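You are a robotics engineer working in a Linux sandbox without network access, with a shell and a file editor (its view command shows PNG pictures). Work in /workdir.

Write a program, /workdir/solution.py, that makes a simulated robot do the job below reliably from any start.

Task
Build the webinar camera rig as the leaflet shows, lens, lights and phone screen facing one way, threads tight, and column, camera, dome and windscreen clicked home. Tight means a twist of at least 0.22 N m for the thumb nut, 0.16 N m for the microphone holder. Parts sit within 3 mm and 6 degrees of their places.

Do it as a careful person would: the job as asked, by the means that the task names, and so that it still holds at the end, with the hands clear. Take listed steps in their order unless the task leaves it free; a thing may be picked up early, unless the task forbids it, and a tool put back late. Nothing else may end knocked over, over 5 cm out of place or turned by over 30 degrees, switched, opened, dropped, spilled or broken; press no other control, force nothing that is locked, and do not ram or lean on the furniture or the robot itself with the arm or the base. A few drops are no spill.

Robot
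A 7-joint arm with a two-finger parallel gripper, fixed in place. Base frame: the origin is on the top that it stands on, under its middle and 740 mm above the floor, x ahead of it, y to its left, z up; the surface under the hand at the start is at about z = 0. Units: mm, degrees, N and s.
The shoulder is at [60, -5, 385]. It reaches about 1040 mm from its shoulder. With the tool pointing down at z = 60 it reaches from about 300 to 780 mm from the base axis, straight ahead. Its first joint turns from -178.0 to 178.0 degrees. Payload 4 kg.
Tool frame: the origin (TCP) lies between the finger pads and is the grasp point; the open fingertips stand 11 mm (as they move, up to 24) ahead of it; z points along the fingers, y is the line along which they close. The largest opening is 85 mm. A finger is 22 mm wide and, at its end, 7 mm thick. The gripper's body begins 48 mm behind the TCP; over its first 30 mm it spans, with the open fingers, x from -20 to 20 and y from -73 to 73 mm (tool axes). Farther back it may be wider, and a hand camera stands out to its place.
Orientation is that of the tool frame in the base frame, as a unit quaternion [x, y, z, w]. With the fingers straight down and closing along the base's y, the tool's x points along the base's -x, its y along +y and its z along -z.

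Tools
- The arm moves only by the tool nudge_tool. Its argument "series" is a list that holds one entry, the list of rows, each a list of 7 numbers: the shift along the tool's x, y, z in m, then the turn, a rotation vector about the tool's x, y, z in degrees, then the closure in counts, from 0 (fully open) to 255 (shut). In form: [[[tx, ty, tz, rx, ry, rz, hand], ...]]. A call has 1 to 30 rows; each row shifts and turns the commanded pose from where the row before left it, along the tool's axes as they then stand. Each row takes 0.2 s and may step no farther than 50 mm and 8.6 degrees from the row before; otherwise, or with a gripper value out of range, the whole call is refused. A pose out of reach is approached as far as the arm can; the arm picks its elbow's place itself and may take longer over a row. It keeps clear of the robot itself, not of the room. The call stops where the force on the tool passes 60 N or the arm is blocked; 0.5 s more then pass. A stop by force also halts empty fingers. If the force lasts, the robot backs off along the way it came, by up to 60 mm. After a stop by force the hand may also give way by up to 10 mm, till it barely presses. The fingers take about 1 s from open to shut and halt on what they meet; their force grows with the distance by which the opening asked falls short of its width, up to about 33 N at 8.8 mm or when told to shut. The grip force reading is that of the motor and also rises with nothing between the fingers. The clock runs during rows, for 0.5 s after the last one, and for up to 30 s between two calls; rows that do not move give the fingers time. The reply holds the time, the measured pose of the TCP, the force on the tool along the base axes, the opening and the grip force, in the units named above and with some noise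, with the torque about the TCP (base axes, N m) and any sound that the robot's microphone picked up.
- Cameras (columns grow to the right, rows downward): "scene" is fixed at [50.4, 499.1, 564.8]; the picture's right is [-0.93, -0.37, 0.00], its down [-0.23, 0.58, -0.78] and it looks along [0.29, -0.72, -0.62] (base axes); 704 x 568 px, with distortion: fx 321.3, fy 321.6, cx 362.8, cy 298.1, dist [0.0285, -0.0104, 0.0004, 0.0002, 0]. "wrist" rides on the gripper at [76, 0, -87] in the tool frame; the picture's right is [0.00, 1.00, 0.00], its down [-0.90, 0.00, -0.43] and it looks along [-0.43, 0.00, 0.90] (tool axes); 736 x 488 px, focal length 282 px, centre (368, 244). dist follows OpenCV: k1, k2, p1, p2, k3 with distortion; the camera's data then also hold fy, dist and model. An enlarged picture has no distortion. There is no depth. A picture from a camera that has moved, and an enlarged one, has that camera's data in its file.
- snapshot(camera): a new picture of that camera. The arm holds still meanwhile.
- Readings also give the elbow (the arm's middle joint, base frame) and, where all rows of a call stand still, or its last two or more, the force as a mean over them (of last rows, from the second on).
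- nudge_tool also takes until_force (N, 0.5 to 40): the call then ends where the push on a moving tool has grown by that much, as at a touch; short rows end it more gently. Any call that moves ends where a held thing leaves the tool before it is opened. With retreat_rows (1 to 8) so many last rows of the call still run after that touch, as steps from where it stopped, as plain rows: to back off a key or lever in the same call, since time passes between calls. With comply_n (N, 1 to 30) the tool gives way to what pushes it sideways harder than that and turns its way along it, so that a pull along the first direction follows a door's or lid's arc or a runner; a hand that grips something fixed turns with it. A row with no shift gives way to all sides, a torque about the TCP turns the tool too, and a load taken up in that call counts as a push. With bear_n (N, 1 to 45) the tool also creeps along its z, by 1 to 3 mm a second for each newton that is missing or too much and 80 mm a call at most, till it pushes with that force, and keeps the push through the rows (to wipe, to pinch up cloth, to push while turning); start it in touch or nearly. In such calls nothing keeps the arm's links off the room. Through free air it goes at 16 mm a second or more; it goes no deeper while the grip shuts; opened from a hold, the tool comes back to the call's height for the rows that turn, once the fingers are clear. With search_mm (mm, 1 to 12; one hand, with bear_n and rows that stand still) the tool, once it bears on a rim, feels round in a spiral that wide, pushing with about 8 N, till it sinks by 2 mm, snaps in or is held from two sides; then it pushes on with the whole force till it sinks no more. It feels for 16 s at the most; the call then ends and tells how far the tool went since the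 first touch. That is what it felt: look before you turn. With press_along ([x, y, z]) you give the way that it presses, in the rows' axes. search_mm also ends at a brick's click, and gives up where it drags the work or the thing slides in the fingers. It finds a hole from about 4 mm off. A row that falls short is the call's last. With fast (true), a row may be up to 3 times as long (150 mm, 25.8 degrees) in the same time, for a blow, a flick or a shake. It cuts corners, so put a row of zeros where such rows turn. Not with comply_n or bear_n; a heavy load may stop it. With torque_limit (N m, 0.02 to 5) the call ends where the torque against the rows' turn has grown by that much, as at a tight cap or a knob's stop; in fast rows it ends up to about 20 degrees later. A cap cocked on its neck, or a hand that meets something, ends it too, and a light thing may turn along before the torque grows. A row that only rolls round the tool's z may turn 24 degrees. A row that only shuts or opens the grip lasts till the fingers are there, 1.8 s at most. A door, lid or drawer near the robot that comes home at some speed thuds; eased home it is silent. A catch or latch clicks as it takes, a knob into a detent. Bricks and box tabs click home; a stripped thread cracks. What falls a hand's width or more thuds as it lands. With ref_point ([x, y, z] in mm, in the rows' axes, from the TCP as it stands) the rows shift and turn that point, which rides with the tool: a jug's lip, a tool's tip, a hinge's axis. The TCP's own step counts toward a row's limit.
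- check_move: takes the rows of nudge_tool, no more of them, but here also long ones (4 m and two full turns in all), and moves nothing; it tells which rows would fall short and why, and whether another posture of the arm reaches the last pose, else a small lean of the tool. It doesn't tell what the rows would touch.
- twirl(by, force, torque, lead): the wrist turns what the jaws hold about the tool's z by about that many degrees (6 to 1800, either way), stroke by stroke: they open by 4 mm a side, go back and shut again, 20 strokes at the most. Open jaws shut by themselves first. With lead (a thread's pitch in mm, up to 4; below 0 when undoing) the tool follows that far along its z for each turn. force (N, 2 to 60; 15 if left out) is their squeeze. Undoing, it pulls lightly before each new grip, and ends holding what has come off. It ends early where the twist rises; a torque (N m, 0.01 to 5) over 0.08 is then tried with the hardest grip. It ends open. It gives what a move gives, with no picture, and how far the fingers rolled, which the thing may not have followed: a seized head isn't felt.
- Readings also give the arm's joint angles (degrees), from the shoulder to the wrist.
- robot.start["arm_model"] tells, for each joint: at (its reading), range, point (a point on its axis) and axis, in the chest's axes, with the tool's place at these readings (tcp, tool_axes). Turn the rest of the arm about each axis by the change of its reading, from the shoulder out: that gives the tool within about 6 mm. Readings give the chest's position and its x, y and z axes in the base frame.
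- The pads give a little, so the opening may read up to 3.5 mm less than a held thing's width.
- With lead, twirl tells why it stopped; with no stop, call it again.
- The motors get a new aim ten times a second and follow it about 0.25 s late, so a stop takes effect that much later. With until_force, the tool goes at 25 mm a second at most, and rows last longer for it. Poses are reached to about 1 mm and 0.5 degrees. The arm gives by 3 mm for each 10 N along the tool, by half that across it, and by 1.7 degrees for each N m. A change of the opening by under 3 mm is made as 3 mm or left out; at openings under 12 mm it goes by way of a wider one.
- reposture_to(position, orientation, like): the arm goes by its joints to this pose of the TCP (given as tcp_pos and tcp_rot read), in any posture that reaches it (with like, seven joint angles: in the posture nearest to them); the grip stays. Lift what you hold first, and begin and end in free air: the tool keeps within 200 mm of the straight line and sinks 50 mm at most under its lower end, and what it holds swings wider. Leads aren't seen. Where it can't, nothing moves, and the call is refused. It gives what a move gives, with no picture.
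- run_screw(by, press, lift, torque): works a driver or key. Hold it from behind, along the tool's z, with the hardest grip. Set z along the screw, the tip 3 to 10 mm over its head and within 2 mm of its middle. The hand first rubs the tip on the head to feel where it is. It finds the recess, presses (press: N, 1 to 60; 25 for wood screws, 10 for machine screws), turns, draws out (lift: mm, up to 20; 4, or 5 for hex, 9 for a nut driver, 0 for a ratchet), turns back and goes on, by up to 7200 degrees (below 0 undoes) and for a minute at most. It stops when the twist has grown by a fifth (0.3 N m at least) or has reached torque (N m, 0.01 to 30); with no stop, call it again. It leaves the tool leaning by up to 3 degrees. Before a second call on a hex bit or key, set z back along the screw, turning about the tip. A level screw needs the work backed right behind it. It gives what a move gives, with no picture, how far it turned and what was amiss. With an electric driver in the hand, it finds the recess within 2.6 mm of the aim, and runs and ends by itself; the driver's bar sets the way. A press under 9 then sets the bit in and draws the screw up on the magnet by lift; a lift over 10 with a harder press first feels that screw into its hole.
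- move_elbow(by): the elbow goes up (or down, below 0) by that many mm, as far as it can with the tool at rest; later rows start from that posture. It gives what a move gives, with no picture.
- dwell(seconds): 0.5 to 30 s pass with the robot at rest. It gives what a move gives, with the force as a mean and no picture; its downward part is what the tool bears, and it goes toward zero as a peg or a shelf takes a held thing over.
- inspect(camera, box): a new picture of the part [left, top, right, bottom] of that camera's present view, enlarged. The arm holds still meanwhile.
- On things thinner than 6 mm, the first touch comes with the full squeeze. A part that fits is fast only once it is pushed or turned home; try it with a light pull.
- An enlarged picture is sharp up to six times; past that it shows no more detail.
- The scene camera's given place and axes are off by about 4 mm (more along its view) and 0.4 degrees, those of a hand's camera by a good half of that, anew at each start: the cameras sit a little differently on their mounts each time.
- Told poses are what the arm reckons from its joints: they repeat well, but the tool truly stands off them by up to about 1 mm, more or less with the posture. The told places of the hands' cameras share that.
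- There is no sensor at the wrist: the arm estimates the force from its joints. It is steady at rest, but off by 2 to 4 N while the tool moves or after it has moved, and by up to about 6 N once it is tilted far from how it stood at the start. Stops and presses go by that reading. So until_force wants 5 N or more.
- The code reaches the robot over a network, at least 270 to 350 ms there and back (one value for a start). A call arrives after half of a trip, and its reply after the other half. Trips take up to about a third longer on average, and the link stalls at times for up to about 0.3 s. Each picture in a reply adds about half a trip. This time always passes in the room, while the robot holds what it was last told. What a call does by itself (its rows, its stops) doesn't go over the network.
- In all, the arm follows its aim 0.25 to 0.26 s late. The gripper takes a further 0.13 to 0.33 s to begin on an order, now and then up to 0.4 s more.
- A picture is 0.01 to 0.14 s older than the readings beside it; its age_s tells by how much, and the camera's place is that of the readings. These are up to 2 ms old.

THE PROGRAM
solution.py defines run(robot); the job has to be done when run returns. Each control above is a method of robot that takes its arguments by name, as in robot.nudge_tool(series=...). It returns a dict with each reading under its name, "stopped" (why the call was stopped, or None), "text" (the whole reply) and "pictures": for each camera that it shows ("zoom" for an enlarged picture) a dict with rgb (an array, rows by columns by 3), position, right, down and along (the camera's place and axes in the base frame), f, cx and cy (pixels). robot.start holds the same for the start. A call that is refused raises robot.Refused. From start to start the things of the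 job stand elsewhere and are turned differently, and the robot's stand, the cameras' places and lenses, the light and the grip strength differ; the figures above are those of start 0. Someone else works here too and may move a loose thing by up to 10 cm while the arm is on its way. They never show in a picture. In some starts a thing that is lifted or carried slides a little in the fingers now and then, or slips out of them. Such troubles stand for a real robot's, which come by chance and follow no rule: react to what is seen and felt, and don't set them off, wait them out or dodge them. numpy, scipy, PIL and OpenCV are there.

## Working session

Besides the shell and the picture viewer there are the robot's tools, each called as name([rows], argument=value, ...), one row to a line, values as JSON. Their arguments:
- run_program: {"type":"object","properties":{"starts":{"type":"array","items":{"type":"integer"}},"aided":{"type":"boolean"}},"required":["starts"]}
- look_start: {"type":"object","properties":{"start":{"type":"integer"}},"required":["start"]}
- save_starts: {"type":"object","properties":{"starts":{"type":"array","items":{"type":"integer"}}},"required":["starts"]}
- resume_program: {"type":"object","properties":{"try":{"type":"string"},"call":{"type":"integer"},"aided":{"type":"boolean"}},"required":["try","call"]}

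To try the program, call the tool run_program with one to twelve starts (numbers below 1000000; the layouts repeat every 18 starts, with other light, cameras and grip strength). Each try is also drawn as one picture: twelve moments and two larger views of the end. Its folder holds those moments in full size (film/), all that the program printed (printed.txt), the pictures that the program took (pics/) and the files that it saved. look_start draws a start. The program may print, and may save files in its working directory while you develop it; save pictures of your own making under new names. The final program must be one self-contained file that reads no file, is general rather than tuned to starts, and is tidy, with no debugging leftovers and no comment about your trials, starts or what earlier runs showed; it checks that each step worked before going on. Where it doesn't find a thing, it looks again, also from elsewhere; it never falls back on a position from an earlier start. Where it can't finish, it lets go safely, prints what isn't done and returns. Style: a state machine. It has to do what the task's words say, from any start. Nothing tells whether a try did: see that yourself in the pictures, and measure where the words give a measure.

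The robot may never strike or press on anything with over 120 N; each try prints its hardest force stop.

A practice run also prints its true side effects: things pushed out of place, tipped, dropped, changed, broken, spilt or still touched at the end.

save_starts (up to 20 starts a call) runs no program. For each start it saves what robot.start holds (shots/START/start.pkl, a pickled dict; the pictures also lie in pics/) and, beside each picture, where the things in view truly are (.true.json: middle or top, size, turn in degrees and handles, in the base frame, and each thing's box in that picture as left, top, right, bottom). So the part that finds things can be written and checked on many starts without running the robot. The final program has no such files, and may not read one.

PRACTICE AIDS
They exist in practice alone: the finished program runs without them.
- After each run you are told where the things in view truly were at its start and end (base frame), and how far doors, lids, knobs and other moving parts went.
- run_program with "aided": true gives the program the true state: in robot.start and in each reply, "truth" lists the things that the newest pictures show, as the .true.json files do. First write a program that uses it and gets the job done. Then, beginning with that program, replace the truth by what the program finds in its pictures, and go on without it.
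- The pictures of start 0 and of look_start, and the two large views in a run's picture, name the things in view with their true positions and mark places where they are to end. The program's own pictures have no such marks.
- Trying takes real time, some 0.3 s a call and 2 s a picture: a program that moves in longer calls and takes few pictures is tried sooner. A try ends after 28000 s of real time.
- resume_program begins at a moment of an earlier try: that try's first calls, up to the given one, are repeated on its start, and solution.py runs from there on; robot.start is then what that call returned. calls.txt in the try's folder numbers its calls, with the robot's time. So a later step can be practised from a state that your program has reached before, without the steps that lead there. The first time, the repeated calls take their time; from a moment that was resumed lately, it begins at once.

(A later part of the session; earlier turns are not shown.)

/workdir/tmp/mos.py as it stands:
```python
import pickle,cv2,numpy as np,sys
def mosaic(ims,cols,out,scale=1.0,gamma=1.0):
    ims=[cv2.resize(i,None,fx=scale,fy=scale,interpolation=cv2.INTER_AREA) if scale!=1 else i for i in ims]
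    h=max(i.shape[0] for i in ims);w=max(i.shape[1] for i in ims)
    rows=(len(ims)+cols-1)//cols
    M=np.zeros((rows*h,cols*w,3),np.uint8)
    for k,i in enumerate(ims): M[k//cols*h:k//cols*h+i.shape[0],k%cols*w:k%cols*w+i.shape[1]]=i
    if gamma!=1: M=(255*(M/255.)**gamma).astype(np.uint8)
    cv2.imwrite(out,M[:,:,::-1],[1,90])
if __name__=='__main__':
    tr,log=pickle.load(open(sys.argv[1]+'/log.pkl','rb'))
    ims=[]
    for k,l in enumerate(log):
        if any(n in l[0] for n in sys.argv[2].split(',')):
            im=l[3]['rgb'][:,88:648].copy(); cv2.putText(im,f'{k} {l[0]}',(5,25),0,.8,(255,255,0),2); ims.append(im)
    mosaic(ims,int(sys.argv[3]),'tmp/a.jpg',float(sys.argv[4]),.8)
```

```bash
cd /workdir && cat src/a_geometry.py src/b_solids.py src/c_parts.py src/d_hand.py
```

```text
import itertools

import cv2
import numpy as np
from scipy.spatial.transform import Rotation

# ---------------------------------------------------------------- geometry
# Poses are 4x4 matrices, lengths are in mm, angles in degrees.

X, Y, Z = np.eye(3)


def unit(v):
    return v / np.maximum(np.linalg.norm(v, axis=-1, keepdims=True), 1e-9)


def pose(rot=None, pos=(0, 0, 0)):
    rot = np.eye(3) if rot is None else np.asarray(rot)
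    pos = np.asarray(pos, float)
    out = np.zeros(np.broadcast_shapes(rot.shape[:-2], pos.shape[:-1]) + (4, 4))
    out[..., :3, :3], out[..., :3, 3], out[..., 3, 3] = rot, pos, 1
    return out


def shift(x=0, y=0, z=0):
    return pose(None, (x, y, z))


def turn(axis, degrees):
    vec = np.asarray(degrees, float)[..., None] * axis
    return pose(Rotation.from_rotvec(vec.reshape(-1, 3), degrees=True).as_matrix().reshape(vec.shape + (3,)))


def inverse(T):
    back = np.swapaxes(T[..., :3, :3], -1, -2)
    return pose(back, -np.einsum("...ij,...j->...i", back, T[..., :3, 3]))


def apply(T, points):
    return np.asarray(points, float) @ np.swapaxes(T[..., :3, :3], -1, -2) + (
        T[:3, 3] if T.ndim == 2 else T[..., None, :3, 3])


def moved(T, by):
    out = T.copy()
    out[..., :3, 3] += by
    return out


def turned_about(T, point, rotvec):
    """T, turned by a rotation vector (radians) about a point."""
    rot = Rotation.from_rotvec(rotvec).as_matrix()
    return pose(rot, point - np.einsum("...ij,...j->...i", rot, point)) @ T


def angle(u, v):
    return np.degrees(np.arccos(np.clip(np.sum(unit(u) * unit(v), -1), -1, 1)))


def turn_between(A, B):
    trace = np.sum(A[..., :3, :3] * B[..., :3, :3], (-1, -2))
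    return np.degrees(np.arccos(np.clip((trace - 1) / 2, -1, 1)))


def swing(u, v):
    """The shortest rotation vector that takes direction u to direction v."""
    axis = np.cross(u, v)
    if np.linalg.norm(axis) < 1e-6:
        axis = np.cross(u, [0.36, 0.48, 0.8])
    return unit(axis) * np.radians(angle(u, v))


def blend(A, B, shares):
    shares = np.asarray(shares, float)[:, None]
    vec = Rotation.from_matrix(A[:3, :3].T @ B[:3, :3]).as_rotvec()
    return pose(A[:3, :3] @ Rotation.from_rotvec(shares * vec).as_matrix(),
                A[:3, 3] + shares * (B[:3, 3] - A[:3, 3]))


def sphere_points(count):
    k = np.arange(count) + 0.5
    z, phi = 1 - 2 * k / count, k * np.pi * (1 + 5 ** 0.5)
    return np.stack([np.sqrt(1 - z * z) * np.cos(phi), np.sqrt(1 - z * z) * np.sin(phi), z], 1)


def spread(low, high, gap, least=1):
    count = max(least, int(round((high - low) / gap)))
    return low + (np.arange(count) + 0.5) / count * (high - low)


# ------------------------------------------------------------------ solids
# A shape is made of boxes and turned bodies; those without paint are holes.

class Box:
    def __init__(self, x, y, z, paint=None):
        spans = [(-s / 2, s / 2) if np.isscalar(s) else s for s in (x, y, z)]
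        self.low, self.high = np.array(spans, float).T
        self.paint = paint

    def at(self, x=0, y=0):
        low, high = self.low + (x, y, 0), self.high + (x, y, 0)
        return Box(*zip(low, high), self.paint)

    def inside(self, p):
        return np.all((p > self.low) & (p < self.high), -1)

    def planes(self):
        return np.vstack([np.eye(3), -np.eye(3)]), np.r_[self.high, -self.low]

    def edges(self, gap):
        """Runs of edge points: place, tangent, and the two facets' normals if the edge is smooth."""
        for k in range(3):
            i, j = (k + 1) % 3, (k + 2) % 3
            for a, b in itertools.product((self.low, self.high), repeat=2):
                along = spread(self.low[k], self.high[k], gap, 2)
                points = np.outer(along, np.eye(3)[k])
                points[:, i], points[:, j] = a[i], b[j]
                yield points, np.eye(3)[k], np.zeros(3), np.zeros(3)

    def skin(self, gap):
        for k in range(3):
            for side, sign in ((self.low, -1), (self.high, 1)):
                axes = [[side[k]] if i == k else spread(self.low[i], self.high[i], gap) for i in range(3)]
                yield np.array(list(itertools.product(*axes))), sign * np.eye(3)[k]


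class Lathe:
    FACETS = 40

    def __init__(self, profile, paint=None, place=None):
        self.radii, self.heights = np.array(profile, float).T
        self.paint = paint
        self.place = np.eye(4) if place is None else place

    def at(self, x=0, y=0):
        return Lathe(list(zip(self.radii, self.heights)), self.paint, shift(x, y) @ self.place)

    def inside(self, p):
        p = apply(inverse(self.place), p)
        return np.hypot(p[..., 0], p[..., 1]) < np.interp(p[..., 2], self.heights, self.radii, -1, -1)

    def ring(self, radius, height, phi):
        phi, radius, height = np.broadcast_arrays(phi, radius, height)
        return np.stack([radius * np.cos(phi), radius * np.sin(phi), height], -1).reshape(-1, 3)

    def bands(self):
        for k in range(len(self.radii) - 1):
            r, z = self.radii[k:k + 2], self.heights[k:k + 2]
            yield r, z, unit(np.array([z[1] - z[0], r[0] - r[1]])), np.hypot(r[1] - r[0], z[1] - z[0])

    def planes(self):
        phi = np.arange(20) * np.pi / 10
        normals, offsets = [np.array([Z, -Z])], [[self.heights[-1], -self.heights[0]]]
        for r, z, normal, _ in self.bands():
            normals.append(self.ring(*normal, phi))
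            offsets.append(np.full(20, normal @ (0.99 * r[0], z[0])))
        normals = np.vstack(normals) @ self.place[:3, :3].T
        return normals, np.concatenate(offsets) + normals @ self.place[:3, 3]

    def edges(self, gap):
        rot = self.place[:3, :3].T
        for radius, height in zip(self.radii, self.heights):
            if radius > 1:
                phi = spread(0, 2 * np.pi, gap / radius, 16)
                yield (apply(self.place, self.ring(radius, height, phi)),
                       self.ring(1, 0, phi + np.pi / 2) @ rot, np.zeros(3), np.zeros(3))
        if self.paint:
            phi, half = spread(0, 2 * np.pi, 2 * np.pi / self.FACETS), np.pi / self.FACETS
            for r, z, normal, length in self.bands():
                for s in spread(0, 1, gap / length):
                    yield (apply(self.place, self.ring(np.interp(s, (0, 1), r), np.interp(s, (0, 1), z), phi)),
                           self.ring(-normal[1], normal[0], phi) @ rot,
                           self.ring(*normal, phi - half) @ rot, self.ring(*normal, phi + half) @ rot)

    def skin(self, gap):
        rot = self.place[:3, :3].T
        for r, z, normal, length in self.bands():
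            for s in spread(0, 1, gap / length):
                radius = np.interp(s, (0, 1), r)
                phi = spread(0, 2 * np.pi, gap / radius, 8)
                yield apply(self.place, self.ring(radius, np.interp(s, (0, 1), z), phi)), self.ring(*normal, phi) @ rot
        for end, sign in ((0, -1), (-1, 1)):
            for radius in spread(0, self.radii[end], gap):
                phi = spread(0, 2 * np.pi, gap / max(radius, 0.1), 4)
                yield apply(self.place, self.ring(radius, self.heights[end], phi)), sign * Z @ rot


def rod(radius, low, high, paint=None, place=None):
    return Lathe([(radius, low), (radius, high)], paint, place)


def gather(runs):
    runs = [np.broadcast_arrays(*run) for run in runs]
    return [np.concatenate(column) for column in zip(*runs)]


class Shape:
    """A rigid thing, with sample points on its edges and on its painted skin."""

    def __init__(self, *pieces, gap=2.0, skin_gap=4.0):
        self.pieces = pieces
        self.solids = [piece for piece in pieces if piece.paint]
        planes = [piece.planes() for piece in self.solids]
        self.normals, self.offsets = (np.concatenate(column) for column in zip(*planes))
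        self.starts = np.cumsum([0] + [len(offsets) for _, offsets in planes])[:-1]
        self.sample_edges(gap)
        self.sample_skin(skin_gap)
        self.cloud = np.vstack([self.skin, self.edge[~self.smooth][::2]])
        self.low, self.high = self.edge.min(0), self.edge.max(0)
        self.middle = (self.low + self.high) / 2
        self.radius = np.linalg.norm(self.edge - self.middle, axis=1).max()

    def paint_at(self, p):
        """At each point the number of its paint, from 1 on, or 0 in the air."""
        paints = [piece.paint for piece in self.solids]
        found = np.zeros(p.shape[:-1], int)
        for piece in self.pieces:
            found[piece.inside(p)] = paints.index(piece.paint) + 1 if piece.paint else 0
        return found

    def sample_edges(self, gap):
        point, tangent, left, right = gather(run for piece in self.pieces for run in piece.edges(gap))
        across = unit(np.cross(tangent, [0.36, 0.48, 0.8]))
        phi = np.arange(24)[:, None, None] * np.pi / 12 + 0.1
        round_it = self.paint_at(point + 0.2 * (np.cos(phi) * across + np.sin(phi) * np.cross(tangent, across)))
        filled = np.sum(round_it > 0, 0)
        mixed = np.any((round_it > 0) & (round_it != round_it.max(0)), 0)
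        smooth = np.any(left != 0, 1)
        keep = (filled > 0) & (filled < 24) & (smooth | mixed | (np.abs(filled - 12) > 1))
        self.edge, self.tangent, self.smooth = point[keep], tangent[keep], smooth[keep]
        self.left, self.right = left[keep], right[keep]

    def sample_skin(self, gap):
        runs = [(p, n, np.full((1, 3), k)) for k, piece in enumerate(self.solids) for p, n in piece.skin(gap)]
        point, normal, piece = gather(runs)
        keep = (self.paint_at(point + 0.2 * normal) == 0) & (self.paint_at(point - 0.2 * normal) > 0)
        self.skin, self.skin_normal = point[keep], normal[keep]
        self.skin_paint = np.array([solid.paint for solid in self.solids])[piece[keep, 0].astype(int)]

    def distance(self, points):
        """About how far the points lie outside; holes count as filled."""
        return np.maximum.reduceat(points @ self.normals.T - self.offsets, self.starts, axis=-1).min(-1)

    def hides(self, points, eye, grow=-0.25):
        """Whether the shape stands between each point and the eye."""
        outside = points @ self.normals.T - self.offsets - grow
        rate = (eye - points) @ self.normals.T
        rate[np.abs(rate) < 1e-9] = 1e-9
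        crossing = -outside / rate
        enter = np.maximum.reduceat(np.where(rate < 0, crossing, 0), self.starts, axis=1)
        leave = np.minimum.reduceat(np.where(rate > 0, crossing, 1), self.starts, axis=1)
        return np.any(np.maximum(enter, 0) < np.minimum(leave, 1), 1)

    def edges_seen(self, eye):
        ray = eye - self.edge
        outline = np.sum(self.left * ray, 1) * np.sum(self.right * ray, 1) <= 0
        index = np.flatnonzero(outline)
        return index[~self.hides(self.edge[index], eye)]

    def skin_seen(self, eye):
        index = np.flatnonzero(np.sum(self.skin_normal * unit(eye - self.skin), 1) > 0.2)
        return index[~self.hides(self.skin[index], eye)]


# ------------------------------------------------------------------- parts
# Each part's frame: origin under its middle as built in, z up, the front towards -y.

FORWARD = turn(X, 90)
SHAPES = {
    "base": Shape(
        Box(260, 160, (0, 16), "slate"), Box(37, 37, (16, 36), "black").at(0, 45),
        Lathe([(4, 16), (4, 26), (3.1, 27)], "metal").at(-85, -40),
        Box(21, 21, (16, 36)).at(0, 45), Box(79, 25, (8, 16)).at(80, -40), gap=3, skin_gap=7),
    "holder": Shape(rod(16.7, 0, 40, "teal"), rod(11.7, 16, 40), rod(4.3, 0, 12)),
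    "column": Shape(
        Box(20, 20, (0, 116), "metal"), Box(36, 36, (116, 120), "metal"), Box(14, 14, (120, 128), "metal"),
        Lathe([(4, 128), (4, 150), (3.2, 151)], "metal")),
    "crossbar": Shape(
        Box(270, 30, (0, 10), "blue"), Box(40, (-75, -15), (0, 10), "blue"),
        Box(22, 22, (10, 18), "black").at(-115), Box(22, 22, (10, 18), "black").at(115),
        Box(15, 15, (0, 10)), Box(12.6, 12.6, (0, 10)).at(0, -58),
        Box(11, 11, (0, 18)).at(-115), Box(11, 11, (0, 18)).at(115), gap=2.5, skin_gap=5),
    "washer": Shape(rod(14, 0, 5, "white"), rod(4.5, 0, 5), skin_gap=3),
    "nut": Shape(rod(16.7, 0, 18, "orange"), rod(4.3, 0, 18)),
    "camera": Shape(
        Box(58, 34, (9, 47), "black"), Box(12, 12, (0, 9), "metal"), Lathe([(3.6, 47), (3.6, 54), (2.6, 55)], "metal"),
        rod(15, 17, 25, "metal", shift(z=28) @ FORWARD), rod(14, 25, 32, "metal", shift(z=28) @ FORWARD)),
    "dome": Shape(Lathe([(9, 0), (9, 18), (4.5, 23)], "red"), rod(4, 0, 9), gap=1.5, skin_gap=3),
    "light": Shape(
        Box(74, (-3, 12), (14, 73), "black"), Box(74, (-12, -3), (14, 19), "black"),
        Box((-37, -28), (-12, -3), (19, 73), "black"), Box((28, 37), (-12, -3), (19, 73), "black"),
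        Box(58, (-3.5, -3), (22, 70), "lamp"), Box(10, 10, (0, 14), "metal"), Box(63, (-9, -4), (19, 73))),
    "diffuser": Shape(Box(62, 4, (0, 66), "cream")),
    "cradle": Shape(Box(78, 24, (0, 34), "green"), Box(67, 10, (6, 34))),
    "microphone": Shape(rod(11, 0, 61, "metal"), Lathe([(9.5, 61), (9.5, 86), (7.5, 88)], "black")),
    "phone": Shape(Box(66, 9, (0, 134), "pink"), Box(62, (-4.7, -4.5), (3, 131), "black"), gap=3, skin_gap=6),
    "windscreen": Shape(Lathe([(18, 0), (18, 26), (16, 35.5), (3, 41)], "yellow"), rod(9.8, 0, 26)),
}


# The board's frame: origin on the desk under its middle, turned like the base on it.
BOARD_HALF, BOARD_TOP, JOB_HALF_WIDTH = np.array([410, 165]), 8.0, 560
BASE_ON_BOARD = shift(0, 45, BOARD_TOP)
LEAFLET = Shape(Box(420, (0, 3), (0, 297), "white"), gap=8, skin_gap=12)
LEAFLET_LEAN = turn(X, -27)


# -------------------------------------------------------------------- hand

FULL_OPENING = 85.0
EYE = pose(np.column_stack([Y, [-0.9023, 0, -0.4312], [-0.4312, 0, 0.9023]]), (76, 0, -87))


def fingertip(opening):
    """How far the fingertips stand ahead of the TCP; the linkage swings them forward as it shuts."""
    return np.sqrt(57.15 ** 2 - (opening / 2 - 5.5) ** 2) - 33


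def finger_boxes(opening):
    half, tip = opening / 2, fingertip(opening)
    boxes = []
    for side in (1, -1):
        for width, inner, outer, back, front in ((22, 0, 7.5, -38, 0), (22, 0, 13.5, -42, -5), (34, -2, 32, -56, -41)):
            boxes.append(Box(width, sorted((side * (half + inner), side * (half + outer))),
                             (tip + back, tip + front), "hand"))
    return boxes + [Box(40, 2 * min(73, half + 52), (tip - 72, tip - 56), "hand"),
                    Box(40, 146, (-100, tip - 72), "hand")]


BODY_BOXES = [Box(78, 84, (-205, -97), "hand"), Box(92, 92, (-330, -205), "hand"),
              Box((-58, -28), 44, (-136, -84), "hand"), Box((30, 102), 30, (-132, -83), "hand"),
              Box((30, 84), 96, (-177, -137), "hand")]
_FINGERS = {}


def fingers(opening):
    key = int(round(opening))
    if key not in _FINGERS:
        _FINGERS[key] = Shape(*finger_boxes(key), gap=30, skin_gap=60)
    return _FINGERS[key]
```

```bash
cd /workdir && cat src/e_views.py src/g_arm.py src/h_room.py
```

```text
# ------------------------------------------------------------------- views

class Mount:
    """What the hand camera's told place is off by, in its own axes."""

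    def __init__(self):
        self.error = np.zeros(6)
        self.fix = np.eye(4)

    def set(self, error):
        self.error = error
        self.fix = pose(Rotation.from_rotvec(error[3:]).as_matrix(), error[:3])


class View:
    def __init__(self, picture, tool, opening, mount):
        axes = np.column_stack([picture["right"], picture["down"], picture["along"]])
        self.told = pose(Rotation.from_matrix(axes).as_matrix(), picture["position"])
        self.tool, self.opening, self.mount = tool, opening, mount
        self.f, self.centre = picture["f"], np.array([picture["cx"], picture["cy"]]) - 0.5
        self.rgb = np.ascontiguousarray(picture["rgb"], np.uint8)
        self.size = np.array(self.rgb.shape[1::-1])
        self.cache = {}

    @property
    def camera(self):
        return self.told @ self.mount.fix

    @property
    def eye(self):
        return self.camera[:3, 3]

    def project(self, points):
        camera = self.camera
        local = (points - camera[:3, 3]) @ camera[:3, :3]
        depth = np.maximum(local[..., 2], 1e-3)
        return local[..., :2] * (self.f / depth)[..., None] + self.centre, depth

    def rays(self, pixels):
        flat = (pixels - self.centre) / self.f
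        return np.concatenate([flat, np.ones_like(flat[..., :1])], -1) @ self.camera[:3, :3].T

    def on_plane(self, pixels, height):
        rays = self.rays(pixels)
        return self.eye + rays * ((height - self.eye[2]) / np.minimum(rays[..., 2:], -1e-3))

    def in_frame(self, pixels, border=3):
        return np.all((pixels > border) & (pixels < self.size - 1 - border), -1)

    def shows(self, points, blockers=(), finger_margin=1.5):
        """Which points lie in the picture, with neither the fingers nor a blocker in front."""
        seen = self.in_frame(self.project(points)[0])
        for shape, T, grow in [(fingers(self.opening), self.tool, finger_margin)] + [(*b, -0.3) for b in blockers]:
            index, back = np.flatnonzero(seen), inverse(T)
            if len(index):
                seen[index] = ~shape.hides(apply(back, points[index]), apply(back, self.eye), grow)
        return seen

    def tones(self, level):
        """The picture on a scale that evens out bright and dark edges, halved `level` times."""
        if level not in self.cache:
            if level == 0:
                self.cache[0] = cv2.GaussianBlur(np.log(self.rgb.astype(np.float32) + 30), (0, 0), 0.7)
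            else:
                self.cache[level] = cv2.pyrDown(self.tones(level - 1))
        return self.cache[level]


def sample(image, pixels):
    flat = np.ascontiguousarray(pixels.reshape(-1, pixels.shape[-2], 2), np.float32)
    values = cv2.remap(image, flat, None, cv2.INTER_LINEAR, borderMode=cv2.BORDER_REPLICATE)
    return values.reshape(pixels.shape[:-1] + image.shape[2:])


def edges_in_view(shape, T, view, blockers=(), most=400):
    index = shape.edges_seen(apply(inverse(T), view.eye))
    index = index[view.shows(apply(T, shape.edge[index]), blockers)]
    if len(index) > most:
        index = index[np.linspace(0, len(index) - 1, most).astype(int)]
    return index


def measure_edges(shape, T, view, index, reach):
    """Looks across each model edge, up to `reach` mm, for the picture's edge.

    Gives the points, the directions in which they were measured, the gaps in mm and the edges' strength.
    """
    points = apply(T, shape.edge[index])
    pixels, depth = view.project(points)
    along = view.project(points + 0.5 * shape.tangent[index] @ T[:3, :3].T)[0] - pixels
    per_mm = view.f / depth
    upright = np.linalg.norm(along, axis=1) > 0.08 * per_mm
    along = unit(along)
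    across = along[:, ::-1] * (1, -1)
    span = max(reach * np.median(per_mm), 2.0)
    level = int(np.clip(np.log2(span / 5), 0, 3))
    steps = np.arange(-9, 10)
    step = span / 7
    grid = (pixels[:, None, None] + steps[:, None, None] * step * across[:, None, None]
            + np.array([-1.3, 0, 1.3])[:, None] * 2 ** level * along[:, None, None])
    profile = sample(view.tones(level), grid.reshape(len(index), -1, 2) / 2 ** level)
    profile = profile.reshape(len(index), len(steps), 3, 3).mean(2)
    slope = (profile[:, 2:] - profile[:, :-2]) * (2 ** level / (2 * step))
    grey = slope.mean(-1)
    strength = np.sqrt(grey ** 2 + 3 * np.mean((slope - grey[..., None]) ** 2, -1))
    middle = strength[:, 1:-1]
    peak = (middle >= strength[:, :-2]) & (middle > strength[:, 2:])
    merit = peak * middle ** 2 / (middle ** 2 + 0.03 ** 2) * middle ** 0.3 * np.exp(-0.5 * (steps[2:-2] / 4.5) ** 2)
    best, rows = merit.argmax(1), np.arange(len(index))
    before, top, after = (strength[rows, best + k] for k in range(3))
    offset = steps[2:-2][best] + 0.5 * (before - after) / np.minimum(before - 2 * top + after, -1e-9)
    found = upright & (merit[rows, best] > 0)
    flat = (pixels - view.centre) / view.f
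    direction = np.column_stack([across, -np.sum(across * flat, 1)]) @ view.camera[:3, :3].T
    trust = found * top ** 2 / (top ** 2 + 0.02 ** 2)
    return points, direction, np.where(found, offset, 0) * step / per_mm, trust, span / np.median(per_mm)


def edge_equations(shape, T, view, index, reach, pivot):
    """Weighted equations for a small shift and turn (about the pivot) of the shape."""
    points, direction, gap, trust, reach = measure_edges(shape, T, view, index, reach)
    noise = np.hypot(0.12, 0.3 * np.linalg.norm(points - view.eye, axis=1) / view.f)
    weight = trust / (1 + (gap / (0.35 * reach)) ** 2) ** 2 / noise ** 2 * min(1, 40 / len(index))
    return np.hstack([direction, np.cross(points - pivot, direction)]), gap, weight


def nudged(T, pivot, step):
    return moved(turned_about(T, pivot, step[3:]), step[:3])


def leeway(mm, degrees, axes=np.eye(3)):
    """The weights of a guess that is good to so many mm and degrees along and about the axes."""
    weights = np.zeros((6, 6))
    weights[:3, :3] = axes / np.square(mm) @ axes.T
    weights[3:, 3:] = axes / np.square(np.radians(degrees)) @ axes.T
    return weights


def refine(shape, T, views, reaches=(4, 2.5, 1.5, 1, 0.7), prior=None, guess=None, blockers=(), pivot=None, most=400):
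    """Fits the shape's edges to the pictures, held to the guess by the prior's weights."""
    prior = leeway(15, 25) if prior is None else prior
    guess = T if guess is None else guess
    pivot = shape.middle if pivot is None else pivot
    for reach in reaches:
        seen = [(view, edges_in_view(shape, T, view, blockers, most)) for view in views]
        for _ in range(2):
            centre = apply(T, pivot)
            drift = np.r_[centre - apply(guess, pivot), Rotation.from_matrix(T[:3, :3] @ guess[:3, :3].T).as_rotvec()]
            A, b = prior.copy(), -prior @ drift
            for view, index in seen:
                if len(index) > 5:
                    J, gap, weight = edge_equations(shape, T, view, index, reach, centre)
                    A += J.T * weight @ J
                    b += J.T @ (weight * gap)
            T = nudged(T, centre, np.linalg.solve(A, b))
    return T


# -------------------------------------------------------------- kinematics

def about_z(a):
    c, s, o = np.cos(a), np.sin(a), np.zeros_like(a)
    return np.stack([c, -s, o, s, c, o, o, o, o + 1], -1).reshape(a.shape + (3, 3))


def about_y(a):
    c, s, o = np.cos(a), np.sin(a), np.zeros_like(a)
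    return np.stack([c, o, s, o, o + 1, o, -s, o, c], -1).reshape(a.shape + (3, 3))


def wrapped(a):
    return (a + 180) % 360 - 180


class Kinematics:
    """The arm as a shoulder, an elbow and a wrist; joint angles in degrees."""

    SWIVELS = np.array([0, -15, 15, -30, 30, -50, 50])

    def __init__(self, start):
        model = start["arm_model"]
        self.limits = np.array(model["range"], float)
        self.points = np.array(model["point"], float) + start["chest position"]
        self.axes = unit(np.array(model["axis"], float))
        self.tool = pose(Rotation.from_matrix(np.transpose(model["tool_axes"])).as_matrix(),
                         np.add(model["tcp"], start["chest position"]))
        self.tool, self.points, self.axes = self.forward(-np.array(model["at"]))
        self.shoulder = np.r_[self.points[0, :2], self.points[1, 2]]
        heights = np.r_[self.points[[1, 3, 5], 2], self.tool[2, 3]]
        self.upper, self.fore, self.hand = np.diff(heights)

    def forward(self, q):
        """The tool's pose, and a point on each joint's axis with that axis."""
        turns = Rotation.from_rotvec(self.axes * np.asarray(q)[:, None], degrees=True).as_matrix()
        rot, pos, points, axes = np.eye(3), np.zeros(3), [], []
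        for point, axis, step in zip(self.points, self.axes, turns):
            points.append(rot @ point + pos)
            axes.append(rot @ axis)
            pos = pos + rot @ (point - step @ point)
            rot = rot @ step
        return pose(rot, pos) @ self.tool, np.array(points), np.array(axes)

    def postures(self, tools):
        """For each tool pose, joint angles at several elbow places and both wrist bends, with their costs."""
        wrist = tools[:, :3, 3] - self.hand * tools[:, :3, 2] - self.shoulder
        span = np.linalg.norm(wrist, axis=1)[:, None, None]
        line = unit(wrist)[:, None]
        foot = (self.upper ** 2 - self.fore ** 2 + span ** 2) / (2 * span)
        up = unit(Z - line[..., 2:] * line)
        swivel = np.radians(self.SWIVELS)[:, None]
        elbow = foot * line + np.sqrt(np.maximum(self.upper ** 2 - foot ** 2, 0)) * (
            np.cos(swivel) * up + np.sin(swivel) * np.cross(line, up))
        q1, q2 = np.arctan2(elbow[..., 1], elbow[..., 0]), np.radians(angle(elbow, Z))
        rot = about_z(q1) @ about_y(q2)
        fore = np.einsum("nmji,nmj->nmi", rot, unit(wrist[:, None] - elbow))
        q3, q4 = -np.arctan2(fore[..., 1], fore[..., 0]), np.radians(angle(fore, Z))
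        rest = np.swapaxes(rot @ about_z(-q3) @ about_y(q4), -1, -2) @ (tools[:, None, :3, :3] @ self.tool[:3, :3].T)
        q = np.degrees(np.stack([q1, q2, q3, q4, -np.arctan2(rest[..., 1, 2], rest[..., 0, 2]),
                                 np.radians(angle(rest[..., 2], Z)), -np.arctan2(rest[..., 2, 1], -rest[..., 2, 0])], -1))
        q = np.concatenate([q, wrapped(q * [1, 1, 1, 1, 1, -1, 1] + [0, 0, 0, 0, 180, 0, 180])], 1)
        cost = self.strain(q) + np.tile(np.square(self.SWIVELS / 50), 2)
        return q, np.where(span[:, 0] < self.upper + self.fore - 3, cost, np.inf)

    def strain(self, q):
        """How awkward a posture is: near a stop, stretched out, or with the wrist straight or bent back."""
        room = np.minimum(q - self.limits[:, 0], self.limits[:, 1] - q)
        cost = np.sum(np.square(np.maximum(1 - room / [20, 15, 20, 30, 25, 14, 25], 0)), -1) * 3
        cost += 3 * np.square(np.maximum(1 - np.abs(q[..., 5]) / 25, 0)) + 1.5 * (q[..., 5] < 0)
        return np.where(room.min(-1) > 2, cost, np.inf)

    def follow(self, q, tools):
        """The joint angles that the arm goes through along a path, moving least; None if it can't."""
        path = []
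        for goal in tools:
            for _ in range(8):
                now, points, axes = self.forward(q)
                error = np.r_[(goal[:3, 3] - now[:3, 3]) / 300,
                              Rotation.from_matrix(goal[:3, :3] @ now[:3, :3].T).as_rotvec()]
                if np.abs(error).max() < 0.002:
                    break
                J = np.hstack([np.cross(axes, now[:3, 3] - points) / 300, axes]).T
                q = q + np.clip(np.degrees(J.T @ np.linalg.solve(J @ J.T + 1e-4 * np.eye(6), error)), -20, 20)
            else:
                return None
            if not np.isfinite(self.strain(q)):
                return None
            path.append(q)


# -------------------------------------------------------------- clearances

STAND = Shape(Box((-95, 125), (-135, 220), (0, 112), "robot"), rod(36, 112, 900, "robot").at(-55, 170),
              rod(50, 112, 330, "robot").at(60, 0), gap=14, skin_gap=14)


def hand_boxes(narrow, wide):
    """The room that the hand takes at all openings in a range, as middles and half sizes."""
    low = np.array([[box.low for box in finger_boxes(o) + BODY_BOXES] for o in (narrow, wide)]).min(0)
    high = np.array([[box.high for box in finger_boxes(o) + BODY_BOXES] for o in (narrow, wide)]).max(0)
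    return (low + high) / 2, (high - low) / 2


def box_gaps(points, boxes):
    middles, halves = boxes
    return np.max(np.abs(points[:, None] - middles) - halves, -1)


CORNERS = np.array(list(itertools.product((-1, 1), repeat=3)))


class Room:
    """What stands in the arm's way: the desk, the board and clouds of points on all else."""

    def __init__(self, board, things):
        self.to_board = inverse(board)
        clouds = [apply(T, shape.cloud) for shape, T in things]
        self.fixed = np.vstack(clouds) if clouds else np.zeros((0, 3))
        self.cloud = np.vstack([self.fixed, STAND.cloud])
        self.tall = self.fixed[self.fixed[:, 2] > 70][::3]

    def ground(self, points, border=0.0):
        local = apply(self.to_board, points)
        return BOARD_TOP * np.all(np.abs(local[..., :2]) < BOARD_HALF + border, -1)

    def room_gap(self, points):
        """How far points stay above the ground and within the space that belongs to the job."""
        sideways = JOB_HALF_WIDTH - np.abs(apply(self.to_board, points)[..., 0])
        return np.minimum(points[..., 2] - self.ground(points, 6), sideways).min(-1)

    def near(self, points, margin):
        low, high = points.min(0) - margin, points.max(0) + margin
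        cloud = self.cloud[self.cloud[:, 2] > low[2]]
        return cloud[np.all((cloud > low) & (cloud < high), 1)]

    def hand_gaps(self, tools, boxes):
        """The hand's height over the ground, for many tool poses at once."""
        return self.room_gap(apply(tools, (boxes[0][:, None] + boxes[1][:, None] * CORNERS).reshape(-1, 3)))

    def hand_gap(self, tool, boxes, enough=20):
        corners = apply(tool, (boxes[0][:, None] + boxes[1][:, None] * CORNERS).reshape(-1, 3))
        local = apply(inverse(tool), self.near(corners, enough))
        local = local[(local[:, 2] < 25 + enough) & ((np.abs(local[:, 0]) < 20 + enough) | (local[:, 2] < enough - 83))]
        return min(box_gaps(local, boxes).min(initial=enough), enough)

    def thing_gap(self, shape, T, enough=20):
        corners = apply(T, shape.middle + (shape.high - shape.middle) * CORNERS)
        local = apply(inverse(T), self.near(corners, enough))
        local = local[np.all((local > shape.low - enough) & (local < shape.high + enough), 1)]
        return min(shape.distance(local).min(initial=enough), enough)

    def arm_gap(self, joints):
        """How far the upper arm and the forearm stay from things; joints as Kinematics.forward gives them."""
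        gap = self.room_gap(joints[[3, 5]]) - 55
        for a, b in ((joints[1], joints[3]), (joints[3], joints[5])):
            share = np.clip((self.tall - a) @ (b - a) / ((b - a) @ (b - a)), 0, 1)
            gap = min(gap, np.linalg.norm(self.tall - a - share[:, None] * (b - a), axis=1).min(initial=999) - 55)
        return gap
```

```bash
cd /workdir && cat src/i_motion.py dev/t_collect.py dev/lib.py dev/build.py
```

```text
# ------------------------------------------------------------------ motion

class Trouble(Exception):
    """A step didn't go as it should."""


def densify(waypoints, mm=25.0, degrees=7.0):
    path = []
    for A, B in zip(waypoints, waypoints[1:]):
        count = int(max(np.linalg.norm(B[:3, 3] - A[:3, 3]) / mm, turn_between(A, B) / degrees)) + 1
        path.extend(blend(A, B, np.arange(1, count + 1) / count))


def closure_for(opening):
    return int(np.clip(round(255 * (1 - opening / FULL_OPENING)), 0, 255))


class Arm:
    """The robot's controls, in poses of the base frame."""

    def __init__(self, robot):
        self.robot, self.kin, self.mount = robot, Kinematics(robot.start), Mount()
        self.closure, self.load = 0, None
        self.note(robot.start)

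    def note(self, reply):
        self.reply = reply
        self.tool = pose(Rotation.from_quat(reply["tcp_rot"]).as_matrix(), reply["tcp_pos"])
        self.q = np.array(reply["joint angles"], float)
        self.opening, self.force = reply["opening"], np.array(reply["ft_force"], float)
        return reply

    def call(self, control, **arguments):
        try:
            return self.note(getattr(self.robot, control)(**arguments))
        except self.robot.Refused as refusal:
            raise Trouble(f"{control} was refused: {refusal}") from None

    def glide(self, path, **options):
        """Moves through the poses, one row each; ends early at a stop."""
        rows, before = [], self.tool
        for T in path:
            step = inverse(before) @ T
            rows.append([*(step[:3, 3] / 1000).tolist(),
                         *Rotation.from_matrix(step[:3, :3]).as_rotvec(degrees=True).tolist(), self.closure])
            before = T
        for first in range(0, len(rows), 30):
            if self.call("nudge_tool", series=[rows[first:first + 30]], **options)["stopped"]:
                break
        return self.reply

    def straight(self, *goals, mm=25.0, **options):
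        return self.glide(densify([self.tool, *goals], mm), **options)

    def settle(self, goal, mm=0.3, degrees=0.35, tries=3):
        for _ in range(tries):
            if np.linalg.norm(goal[:3, 3] - self.tool[:3, 3]) < mm and turn_between(goal, self.tool) < degrees:
                break
            self.straight(goal)

    def grip(self, opening):
        self.closure = closure_for(opening)
        return self.glide([self.tool])

    def gaps(self, room, tools, postures):
        boxes = hand_boxes(self.opening, self.opening)
        gaps = room.hand_gaps(tools, boxes)
        for k, (tool, q) in enumerate(zip(tools, postures)):
            gaps[k] = min(gaps[k], room.hand_gap(tool, boxes), room.arm_gap(self.kin.forward(q)[1]))
            if self.load:
                shape, T = self.load[0], tool @ self.load[1]
                gaps[k] = min(gaps[k], room.thing_gap(shape, T), room.room_gap(apply(T, shape.cloud[::3])))
        return gaps

    def is_clear(self, room, tools, postures):
        """Away from its two ends a path has to keep well off everything."""
        gaps = self.gaps(room, tools, postures)
        steps = np.linalg.norm(np.diff(tools[:, :2, 3], axis=0), axis=1) + 2 * turn_between(tools[1:], tools[:-1])
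        way = np.r_[0, np.cumsum(steps)]
        needed = np.minimum(min(gaps[0], 3) - 1 + 0.12 * way, min(gaps[-1], 3) - 1 + 0.12 * (way[-1] - way))
        return bool(np.all(gaps >= np.minimum(needed, 15)))

    def raised(self, tool, height):
        """The pose, lifted to a height and drawn in as far as the arm's reach asks."""
        T = moved(tool, max(0, height - tool[2, 3]) * Z)
        wrist = T[:3, 3] - self.kin.hand * T[:3, 2] - self.kin.shoulder
        reach = max(self.kin.upper + self.kin.fore - 15, np.linalg.norm(wrist - T[:3, 3] + tool[:3, 3]))
        excess = np.linalg.norm(wrist[:2]) - np.sqrt(max(reach ** 2 - wrist[2] ** 2, 1))
        return moved(T, -max(excess, 0) * unit(wrist * (1, 1, 0)))

    def crossing(self, start, end, q_end):
        """A straight way between two poses on which the tool turns as it would going by the joints."""
        count = int(max(np.abs(q_end - self.q).max() / 7, np.linalg.norm(end[:3, 3] - start[:3, 3]) / 40)) + 1
        shares = np.linspace(0, 1, count + 1)
        path = np.array([self.kin.forward(self.q + s * (q_end - self.q))[0] for s in shares])
        path[:, :3, :3] = blend(np.eye(4), end @ inverse(path[-1]), shares)[:, :3, :3] @ path[:, :3, :3]
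        path[:, :3, 3] = start[:3, 3] + shares[:, None] * (end[:3, 3] - start[:3, 3])
        return list(path[1:])

    def ends(self, goal, then):
        """Postures at the goal from which the path `then` can be followed, the handiest first."""
        postures, costs = (a[0] for a in self.kin.postures(goal[None]))
        costs = costs + np.abs(postures - self.q).max(1) / 150
        found = []
        for k in np.argsort(costs)[:np.isfinite(costs).sum()]:
            path = self.kin.follow(postures[k], [goal, *then])
            if path is not None:
                found.append(path[0])
            if len(found) == 3:
                break
        return found

    def travel(self, goal, room, then=()):
        """Goes to a pose by the lowest clear way, in a posture that also serves the path `then`."""
        ends = self.ends(goal, then)
        lowest = min(self.tool[2, 3], goal[2, 3])
        heights = [lowest] + [h for h in range(70, 480, 40) if h > lowest + 15]
        for by_joints, q_end in itertools.product((False, True), ends):
            for height in heights:
                start, end = self.raised(self.tool, height), self.raised(goal, height)
                going = self.travel_by_joints if by_joints else self.travel_by_rows
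                if going(start, end, goal, q_end, room, then):
                    if self.reply["stopped"] or np.linalg.norm(goal[:3, 3] - self.tool[:3, 3]) > 6:
                        raise Trouble(f"the arm fell short on its way ({self.reply['stopped']})")
                    return
        raise Trouble("no clear way")

    def travel_by_rows(self, start, end, goal, q_end, room, then):
        waypoints = [self.tool, start, *self.crossing(start, end, q_end), goal]
        path = np.array([self.tool, *densify(waypoints)])
        postures = self.kin.follow(self.q, [*path, *then])
        if postures is None or np.abs(postures[:, 2]).max() > max(abs(self.q[2]), abs(q_end[2])) + 35:
            return False
        bend = np.abs(postures[:, 5])
        if bend.min() < min(10, bend[0] - 1, bend[-1] - 1) or not self.is_clear(room, path, postures):
            return False
        rows = thinned(path, *((35, 7) if self.load else (48, 8.4)))
        if len(rows):
            self.glide(rows)
        return True

    def travel_by_joints(self, start, end, goal, q_end, room, then):
        up, down = np.array([self.tool, *densify([self.tool, start])]), densify([end, goal])
        rising, falling = self.kin.follow(self.q, up), self.kin.follow(q_end, [*down[::-1], end])
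        if rising is None or falling is None:
            return False
        count = int(np.abs(falling[-1] - rising[-1]).max() / 4) + 2
        between = np.linspace(rising[-1], falling[-1], count)
        tools = np.array([self.kin.forward(q)[0] for q in between])
        if tools[:, 2, 3].min() < min(start[2, 3], end[2, 3]) - 40 or not self.is_clear(
                room, np.concatenate([up, tools, down]), np.concatenate([rising, between, falling[-2::-1]])):
            return False
        if start[2, 3] > self.tool[2, 3] + 1:
            self.straight(start, mm=35)
        try:
            self.call("reposture_to", position=end[:3, 3].tolist(), like=falling[-1].tolist(),
                      orientation=Rotation.from_matrix(end[:3, :3]).as_quat().tolist())
        except Trouble:
            return False
        if not self.reply["stopped"] and end[2, 3] > goal[2, 3] + 1:
            self.straight(goal, mm=35)
        return True

    def view_from(self, tool):
        """A view without a picture, to tell what the hand camera would see."""
        eye = tool @ EYE
        blank = dict(self.robot.start["pictures"]["wrist"], position=eye[:3, 3], right=eye[:3, 0], down=eye[:3, 1],
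                     along=eye[:3, 2])
        return View(blank, tool, self.opening, self.mount)

    def photograph(self, points, tiles=1):
        """An enlarged picture of the points, joined from up to so many tiles."""
        whole = self.view_from(self.tool)
        pixels = np.clip(whole.project(points)[0], 0, whole.size)
        low, high = pixels.min(0), pixels.max(0)
        grids = [np.array(g) for g in itertools.product((1, 2, 3), repeat=2) if g[0] * g[1] <= tiles]
        zooms = [min(6.0, *(whole.size * (0.92 * g + 0.08) / np.maximum(high - low, 1))) for g in grids]
        best = int(np.argmax([zoom - 0.05 * g.prod() for zoom, g in zip(zooms, grids)]))
        grid, size = grids[best], np.minimum(np.ceil(whole.size / zooms[best]), whole.size)
        extent = np.minimum(size * (0.92 * grid + 0.08), whole.size)
        corner = np.clip((low + high - extent) / 2, 0, whole.size - extent)
        pictures = []
        for cell in itertools.product(*map(range, grid)):
            at = np.floor(corner + (extent - size) * cell / np.maximum(grid - 1, 1))
            reply = self.robot.inspect(camera="wrist", box=[int(v) for v in (*at, *(at + size))])
            pictures.append(reply["pictures"]["zoom"])
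        return View(joined(pictures), self.tool, self.opening, self.mount)


def thinned(path, mm, degrees):
    """The path after its first pose, in rows that are as long as is allowed."""
    steps = np.maximum(np.linalg.norm(np.diff(path[:, :3, 3], axis=0), axis=1) / mm,
                       turn_between(path[1:], path[:-1]) / degrees)
    way = np.r_[0, np.cumsum(steps + 1e-6)]
    rows = []
    for mark in np.linspace(0, way[-1], int(way[-1]) + 2)[1:]:
        k = min(np.searchsorted(way, mark), len(way) - 1)
        rows.append(blend(path[k - 1], path[k], [(mark - way[k - 1]) / (way[k] - way[k - 1])])[0])
    return rows


def joined(pictures):
    """One picture from overlapping tiles, their exposures evened out."""
    if len(pictures) == 1:
        return pictures[0]
    centres = np.array([(p["cx"], p["cy"]) for p in pictures])
    height, width = pictures[0]["rgb"].shape[:2]
    size = tuple(int(v) for v in np.ptp(centres, axis=0) + (width, height))
    feather = np.minimum.outer(*(np.minimum(np.arange(n), np.arange(n)[::-1]) + 0.01 for n in (height, width)))
    total, weights = np.zeros((size[1], size[0], 3), np.float32), np.zeros(size[::-1], np.float32)
    for picture, centre in zip(pictures, centres):
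        place = np.column_stack([np.eye(2), centres.max(0) - centre])
        tile = cv2.warpAffine(picture["rgb"].astype(np.float32), place, size, borderMode=cv2.BORDER_REPLICATE)
        weight = cv2.warpAffine(feather.astype(np.float32), place, size)
        both = (weight > 1) & (weights > 1)
        if both.any():
            tile *= np.median((total[both] / weights[both, None] + 1) / (tile[both] + 1), axis=0)
        total += tile * weight[..., None]
        weights += weight
    rgb = np.clip(total / np.maximum(weights, 1e-6)[..., None], 0, 255)
    return dict(pictures[0], rgb=rgb, cx=centres[:, 0].max(), cy=centres[:, 1].max())


def choose_vantage(arm, room, target, distance, earlier=(), steepest=50):
    """A tool pose from which the hand camera sees the target, and from another side than before."""
    rays = sphere_points(260)
    rays = rays[angle(rays, -Z) < steepest]
    aim = unit(np.array([0, -0.3, 1]))
    eyes = np.array([turned_about(pose(None, target), target, swing(aim, ray)) for ray in rays])
    eyes = (eyes[:, None] @ turn(aim, np.arange(0, 360, 20)) @ pose(None, -distance * aim)).reshape(-1, 4, 4)
    tools = eyes @ inverse(EYE)
    postures, costs = arm.kin.postures(tools)
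    costs = costs + np.abs(postures - arm.q).max(2) / 90 + turn_between(tools, arm.tool)[:, None] / 120
    sight = unit(eyes[:, :3, 3] - target)
    cost = costs.min(1) + np.square(angle(sight, Z) / (45 if earlier else 22)) + np.square(angle(tools[:, :3, 2], -Z) / 70)
    for eye in earlier:
        cost += 8 * np.square(np.maximum(1 - angle(sight, eye - target) / 48, 0))
    for k in np.argsort(cost)[:min(np.isfinite(cost).sum(), 150)]:
        line = target + np.linspace(0.4, 1, 12)[:, None] * (eyes[k, :3, 3] - target)
        if np.linalg.norm(room.near(line, 25)[::4, None] - line, axis=2).min(initial=99) < 20:
            continue
        if arm.gaps(room, tools[k:k + 1], postures[k, [costs[k].argmin()]])[0] >= 18:
            yield tools[k]


import pickle,time
def run(robot):
    out=open('o.txt','w')
    def P(*x): print(*x,file=out,flush=True)
    arm=Arm(robot); tr=robot.start['truth']
    cb=[t for t in tr if t['name']=='crossbar'][0]
    board=shift(*cb['centre'][:2])@turn(Z,cb['yaw'])@shift(0,112)
    things=[(Shape(Box(940,440,(0,100),'x'),gap=30,skin_gap=30),board),(Shape(Box(70,12,(0,145),'x')),board@shift(320,85)),(Shape(Box(560,(0,30),(0,300),'x'),gap=20,skin_gap=20),board@shift(0,215)@LEAFLET_LEAN)]
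    room=Room(board,things); low=Room(board,things[1:]); log=[]
    zones=[((-290,0),(190,215),400,3,2),((0,0),(150,170),330,2,2),((300,-10),(170,190),380,3,2)]
    zones.sort(key=lambda z:apply(board,(*z[0],0))@arm.tool[:3,3]*0+z[0][0]*np.sign(apply(inverse(board),arm.tool[:3,3])[0]+1e-6)*-1)
    for c,h,D,n,tiles in zones:
        eyes=[];tg=apply(board,(*c,20));pts=apply(board,np.r_[c,35]+CORNERS*np.r_[h,30]*[.9,.9,1])
        for i in range(n):
            t=time.time()
            for tool in itertools.islice(choose_vantage(arm,room,tg,D,eyes),4):
                try: arm.travel(tool,room); break
                except Trouble as e: P('trouble',e)
            t1=time.time()-t
            v=arm.photograph(pts,tiles); eyes.append(v.eye); log.append(v)
            P(c,arm.reply['time_s'],round(t1,1),round(time.time()-t,1),round(time.process_time(),1),arm.q,v.f,v.size,angle(v.eye-tg,Z).round())
    L=[]
    for v in log:
        c=v.told;L.append((dict(rgb=v.rgb,position=c[:3,3],right=c[:3,0],down=c[:3,1],along=c[:3,2],f=v.f,cx=v.centre[0]+.5,cy=v.centre[1]+.5),v.tool))
    pickle.dump((robot.start,L),open('log.pkl','wb'))
import glob,sys,pickle,json,time
sys.path.insert(0,'/workdir/tmp')
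from mos import mosaic
for _f in sorted(glob.glob('/workdir/src/[a-y]_*.py')): exec(compile(open(_f).read(),_f,'exec'))
np.set_printoptions(precision=2,suppress=True,linewidth=170)
def overlay(view,items,crop=None,gamma=.7,size=None):
    im=(255*(view.rgb/255.)**gamma).astype(np.uint8).copy(); k=1;o=np.zeros(2)
    if crop is not None:
        sh,T=items[0]; uv=view.project(apply(T,sh.edge))[0]; c=(uv.max(0)+uv.min(0))/2; r=max(10,min(400,(uv.max(0)-uv.min(0)).max()/2*crop))
        k=size/(2*r);o=c-r; im=cv2.warpAffine(im,np.array([[k,0,-o[0]*k],[0,k,-o[1]*k]]),(size,size),flags=cv2.INTER_CUBIC)
    for sh,T in items:
        idx=edges_in_view(sh,T,view,most=3000)
        for u in (view.project(apply(T,sh.edge[idx]))[0]-o)*k: cv2.circle(im,(int(u[0]*16),int(u[1]*16)),14,(0,255,0),-1,cv2.LINE_AA,4)
    return im
def dims_fit(items,mount,iters=(3,2,1.5,1.2,1,.8,.7,.6,.6),cal=True,free=True):
    """items: list of [name,T,views,prior]; fits poses, mount and the faces of the shapes"""
    def params(sh):
        out=[]
        for k,p in enumerate(sh.pieces):
            out+= [(k,a,s) for a in range(3) for s in (0,1)] if isinstance(p,Box) else [(k,a,i) for i in range(len(p.radii)) for a in 'rz']
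        return out
    def basis(sh,pts):
        P=params(sh);D=np.zeros((len(pts),len(P),3))
        for j,(k,a,s) in enumerate(P):
            p=sh.pieces[k]
            if isinstance(p,Box):
                on=np.all((pts>p.low-1e-6)&(pts<p.high+1e-6),1)&(((np.abs(pts-p.low)<1e-6)|(np.abs(pts-p.high)<1e-6)).sum(1)>=2)
                D[on&(np.abs(pts[:,a]-(p.low,p.high)[s][a])<1e-6),j,a]=1
            else:
                q=apply(inverse(p.place),pts);r=np.hypot(q[:,0],q[:,1]);on=np.abs(r-np.interp(q[:,2],p.heights,p.radii))<1e-4
                on&=(q[:,2]>p.heights[0]-1e-6)&(q[:,2]<p.heights[-1]+1e-6)
                w=np.interp(q[:,2],p.heights,np.eye(len(p.radii))[s])*on
                d=unit(q*[1,1,0]) if a=='r' else np.tile(Z,(len(q),1))
                D[:,j]=w[:,None]*(d@p.place[:3,:3].T)
        return D
    import copy
    names=sorted({i[0] for i in items});sh={n:copy.copy(SHAPES[n]) for n in names};D={n:basis(SHAPES[n],SHAPES[n].edge) for n in names}
    off={};N=6+6*len(items)
    for n in names: off[n]=N;N+=D[n].shape[1]
    x=np.zeros(N);T0=[i[1].copy() for i in items]
    for it,reach in enumerate(np.repeat(iters,2)):
        A=np.zeros((N,N));b=np.zeros(N);Pm=leeway(2.5,.3)*(1 if cal else 1e6);A[:6,:6]=Pm;b[:6]=-Pm@mount.error*cal
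        for n in names:
            s=slice(off[n],off[n]+D[n].shape[1]);w=(1/1.5**2 if free and it>3 else 1e3);A[s,s]+=np.eye(D[n].shape[1])*w;b[s]-=x[s]*w
            sh[n].edge=SHAPES[n].edge+np.einsum('pjk,j->pk',D[n],x[s])
        for k,(n,T,views,prior) in enumerate(items):
            c=apply(T,sh[n].middle);s=slice(6+6*k,12+6*k)
            drift=np.r_[c-apply(T0[k],sh[n].middle),Rotation.from_matrix(T[:3,:3]@T0[k][:3,:3].T).as_rotvec()];A[s,s]+=prior;b[s]-=prior@drift
            for v in views:
                idx=edges_in_view(SHAPES[n],T,v,most=900)
                if len(idx)<6: continue
                J,g,w=edge_equations(sh[n],T,v,idx,reach,c);F=np.zeros((len(idx),N));F[:,s]=J
                pts=apply(T,sh[n].edge[idx]);R=v.camera[:3,:3];F[:,:3]=-J[:,:3]@R;F[:,3:6]=-np.cross(pts-v.eye,J[:,:3])@R
                F[:,off[n]:off[n]+D[n].shape[1]]=np.einsum('pjk,pk->pj',D[n][idx],J[:,:3]@T[:3,:3])
                A+=F.T*w@F;b+=F.T@(w*g)
        d=np.linalg.solve(A,b);x+=d;mount.set(mount.error+d[:6])
        for k,i in enumerate(items): i[1]=nudged(i[1],apply(i[1],sh[i[0]].middle),d[6+6*k:12+6*k])
    dg=np.diag(A)
    if free:
      for n in names:
        P=params(SHAPES[n]);line=n+': '
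        for k,p in enumerate(SHAPES[n].pieces):
            t=[]
            for j,(kk,a,s) in enumerate(P):
                if kk!=k: continue
                v=(p.low,p.high)[s][a] if isinstance(p,Box) else (p.radii if a=='r' else p.heights)[s]
                t.append(f'{v+x[off[n]+j]:.1f}' if dg[off[n]+j]>8 else f'({v:g})')
            line+=('B[' if isinstance(p,Box) else 'L[')+' '.join(t)+'] '
        print(line)
    print('mount',mount.error[:3],np.degrees(mount.error[3:]))
    return sh
import glob,sys
s=''.join(open(f).read() for f in sorted(glob.glob('/workdir/src/[a-y]_*.py')))
for f in sys.argv[1:]: s+=open(f).read()
open('/workdir/solution.py','w').write(s); compile(s,'s','exec'); print(s.count('\n'),'lines')
```

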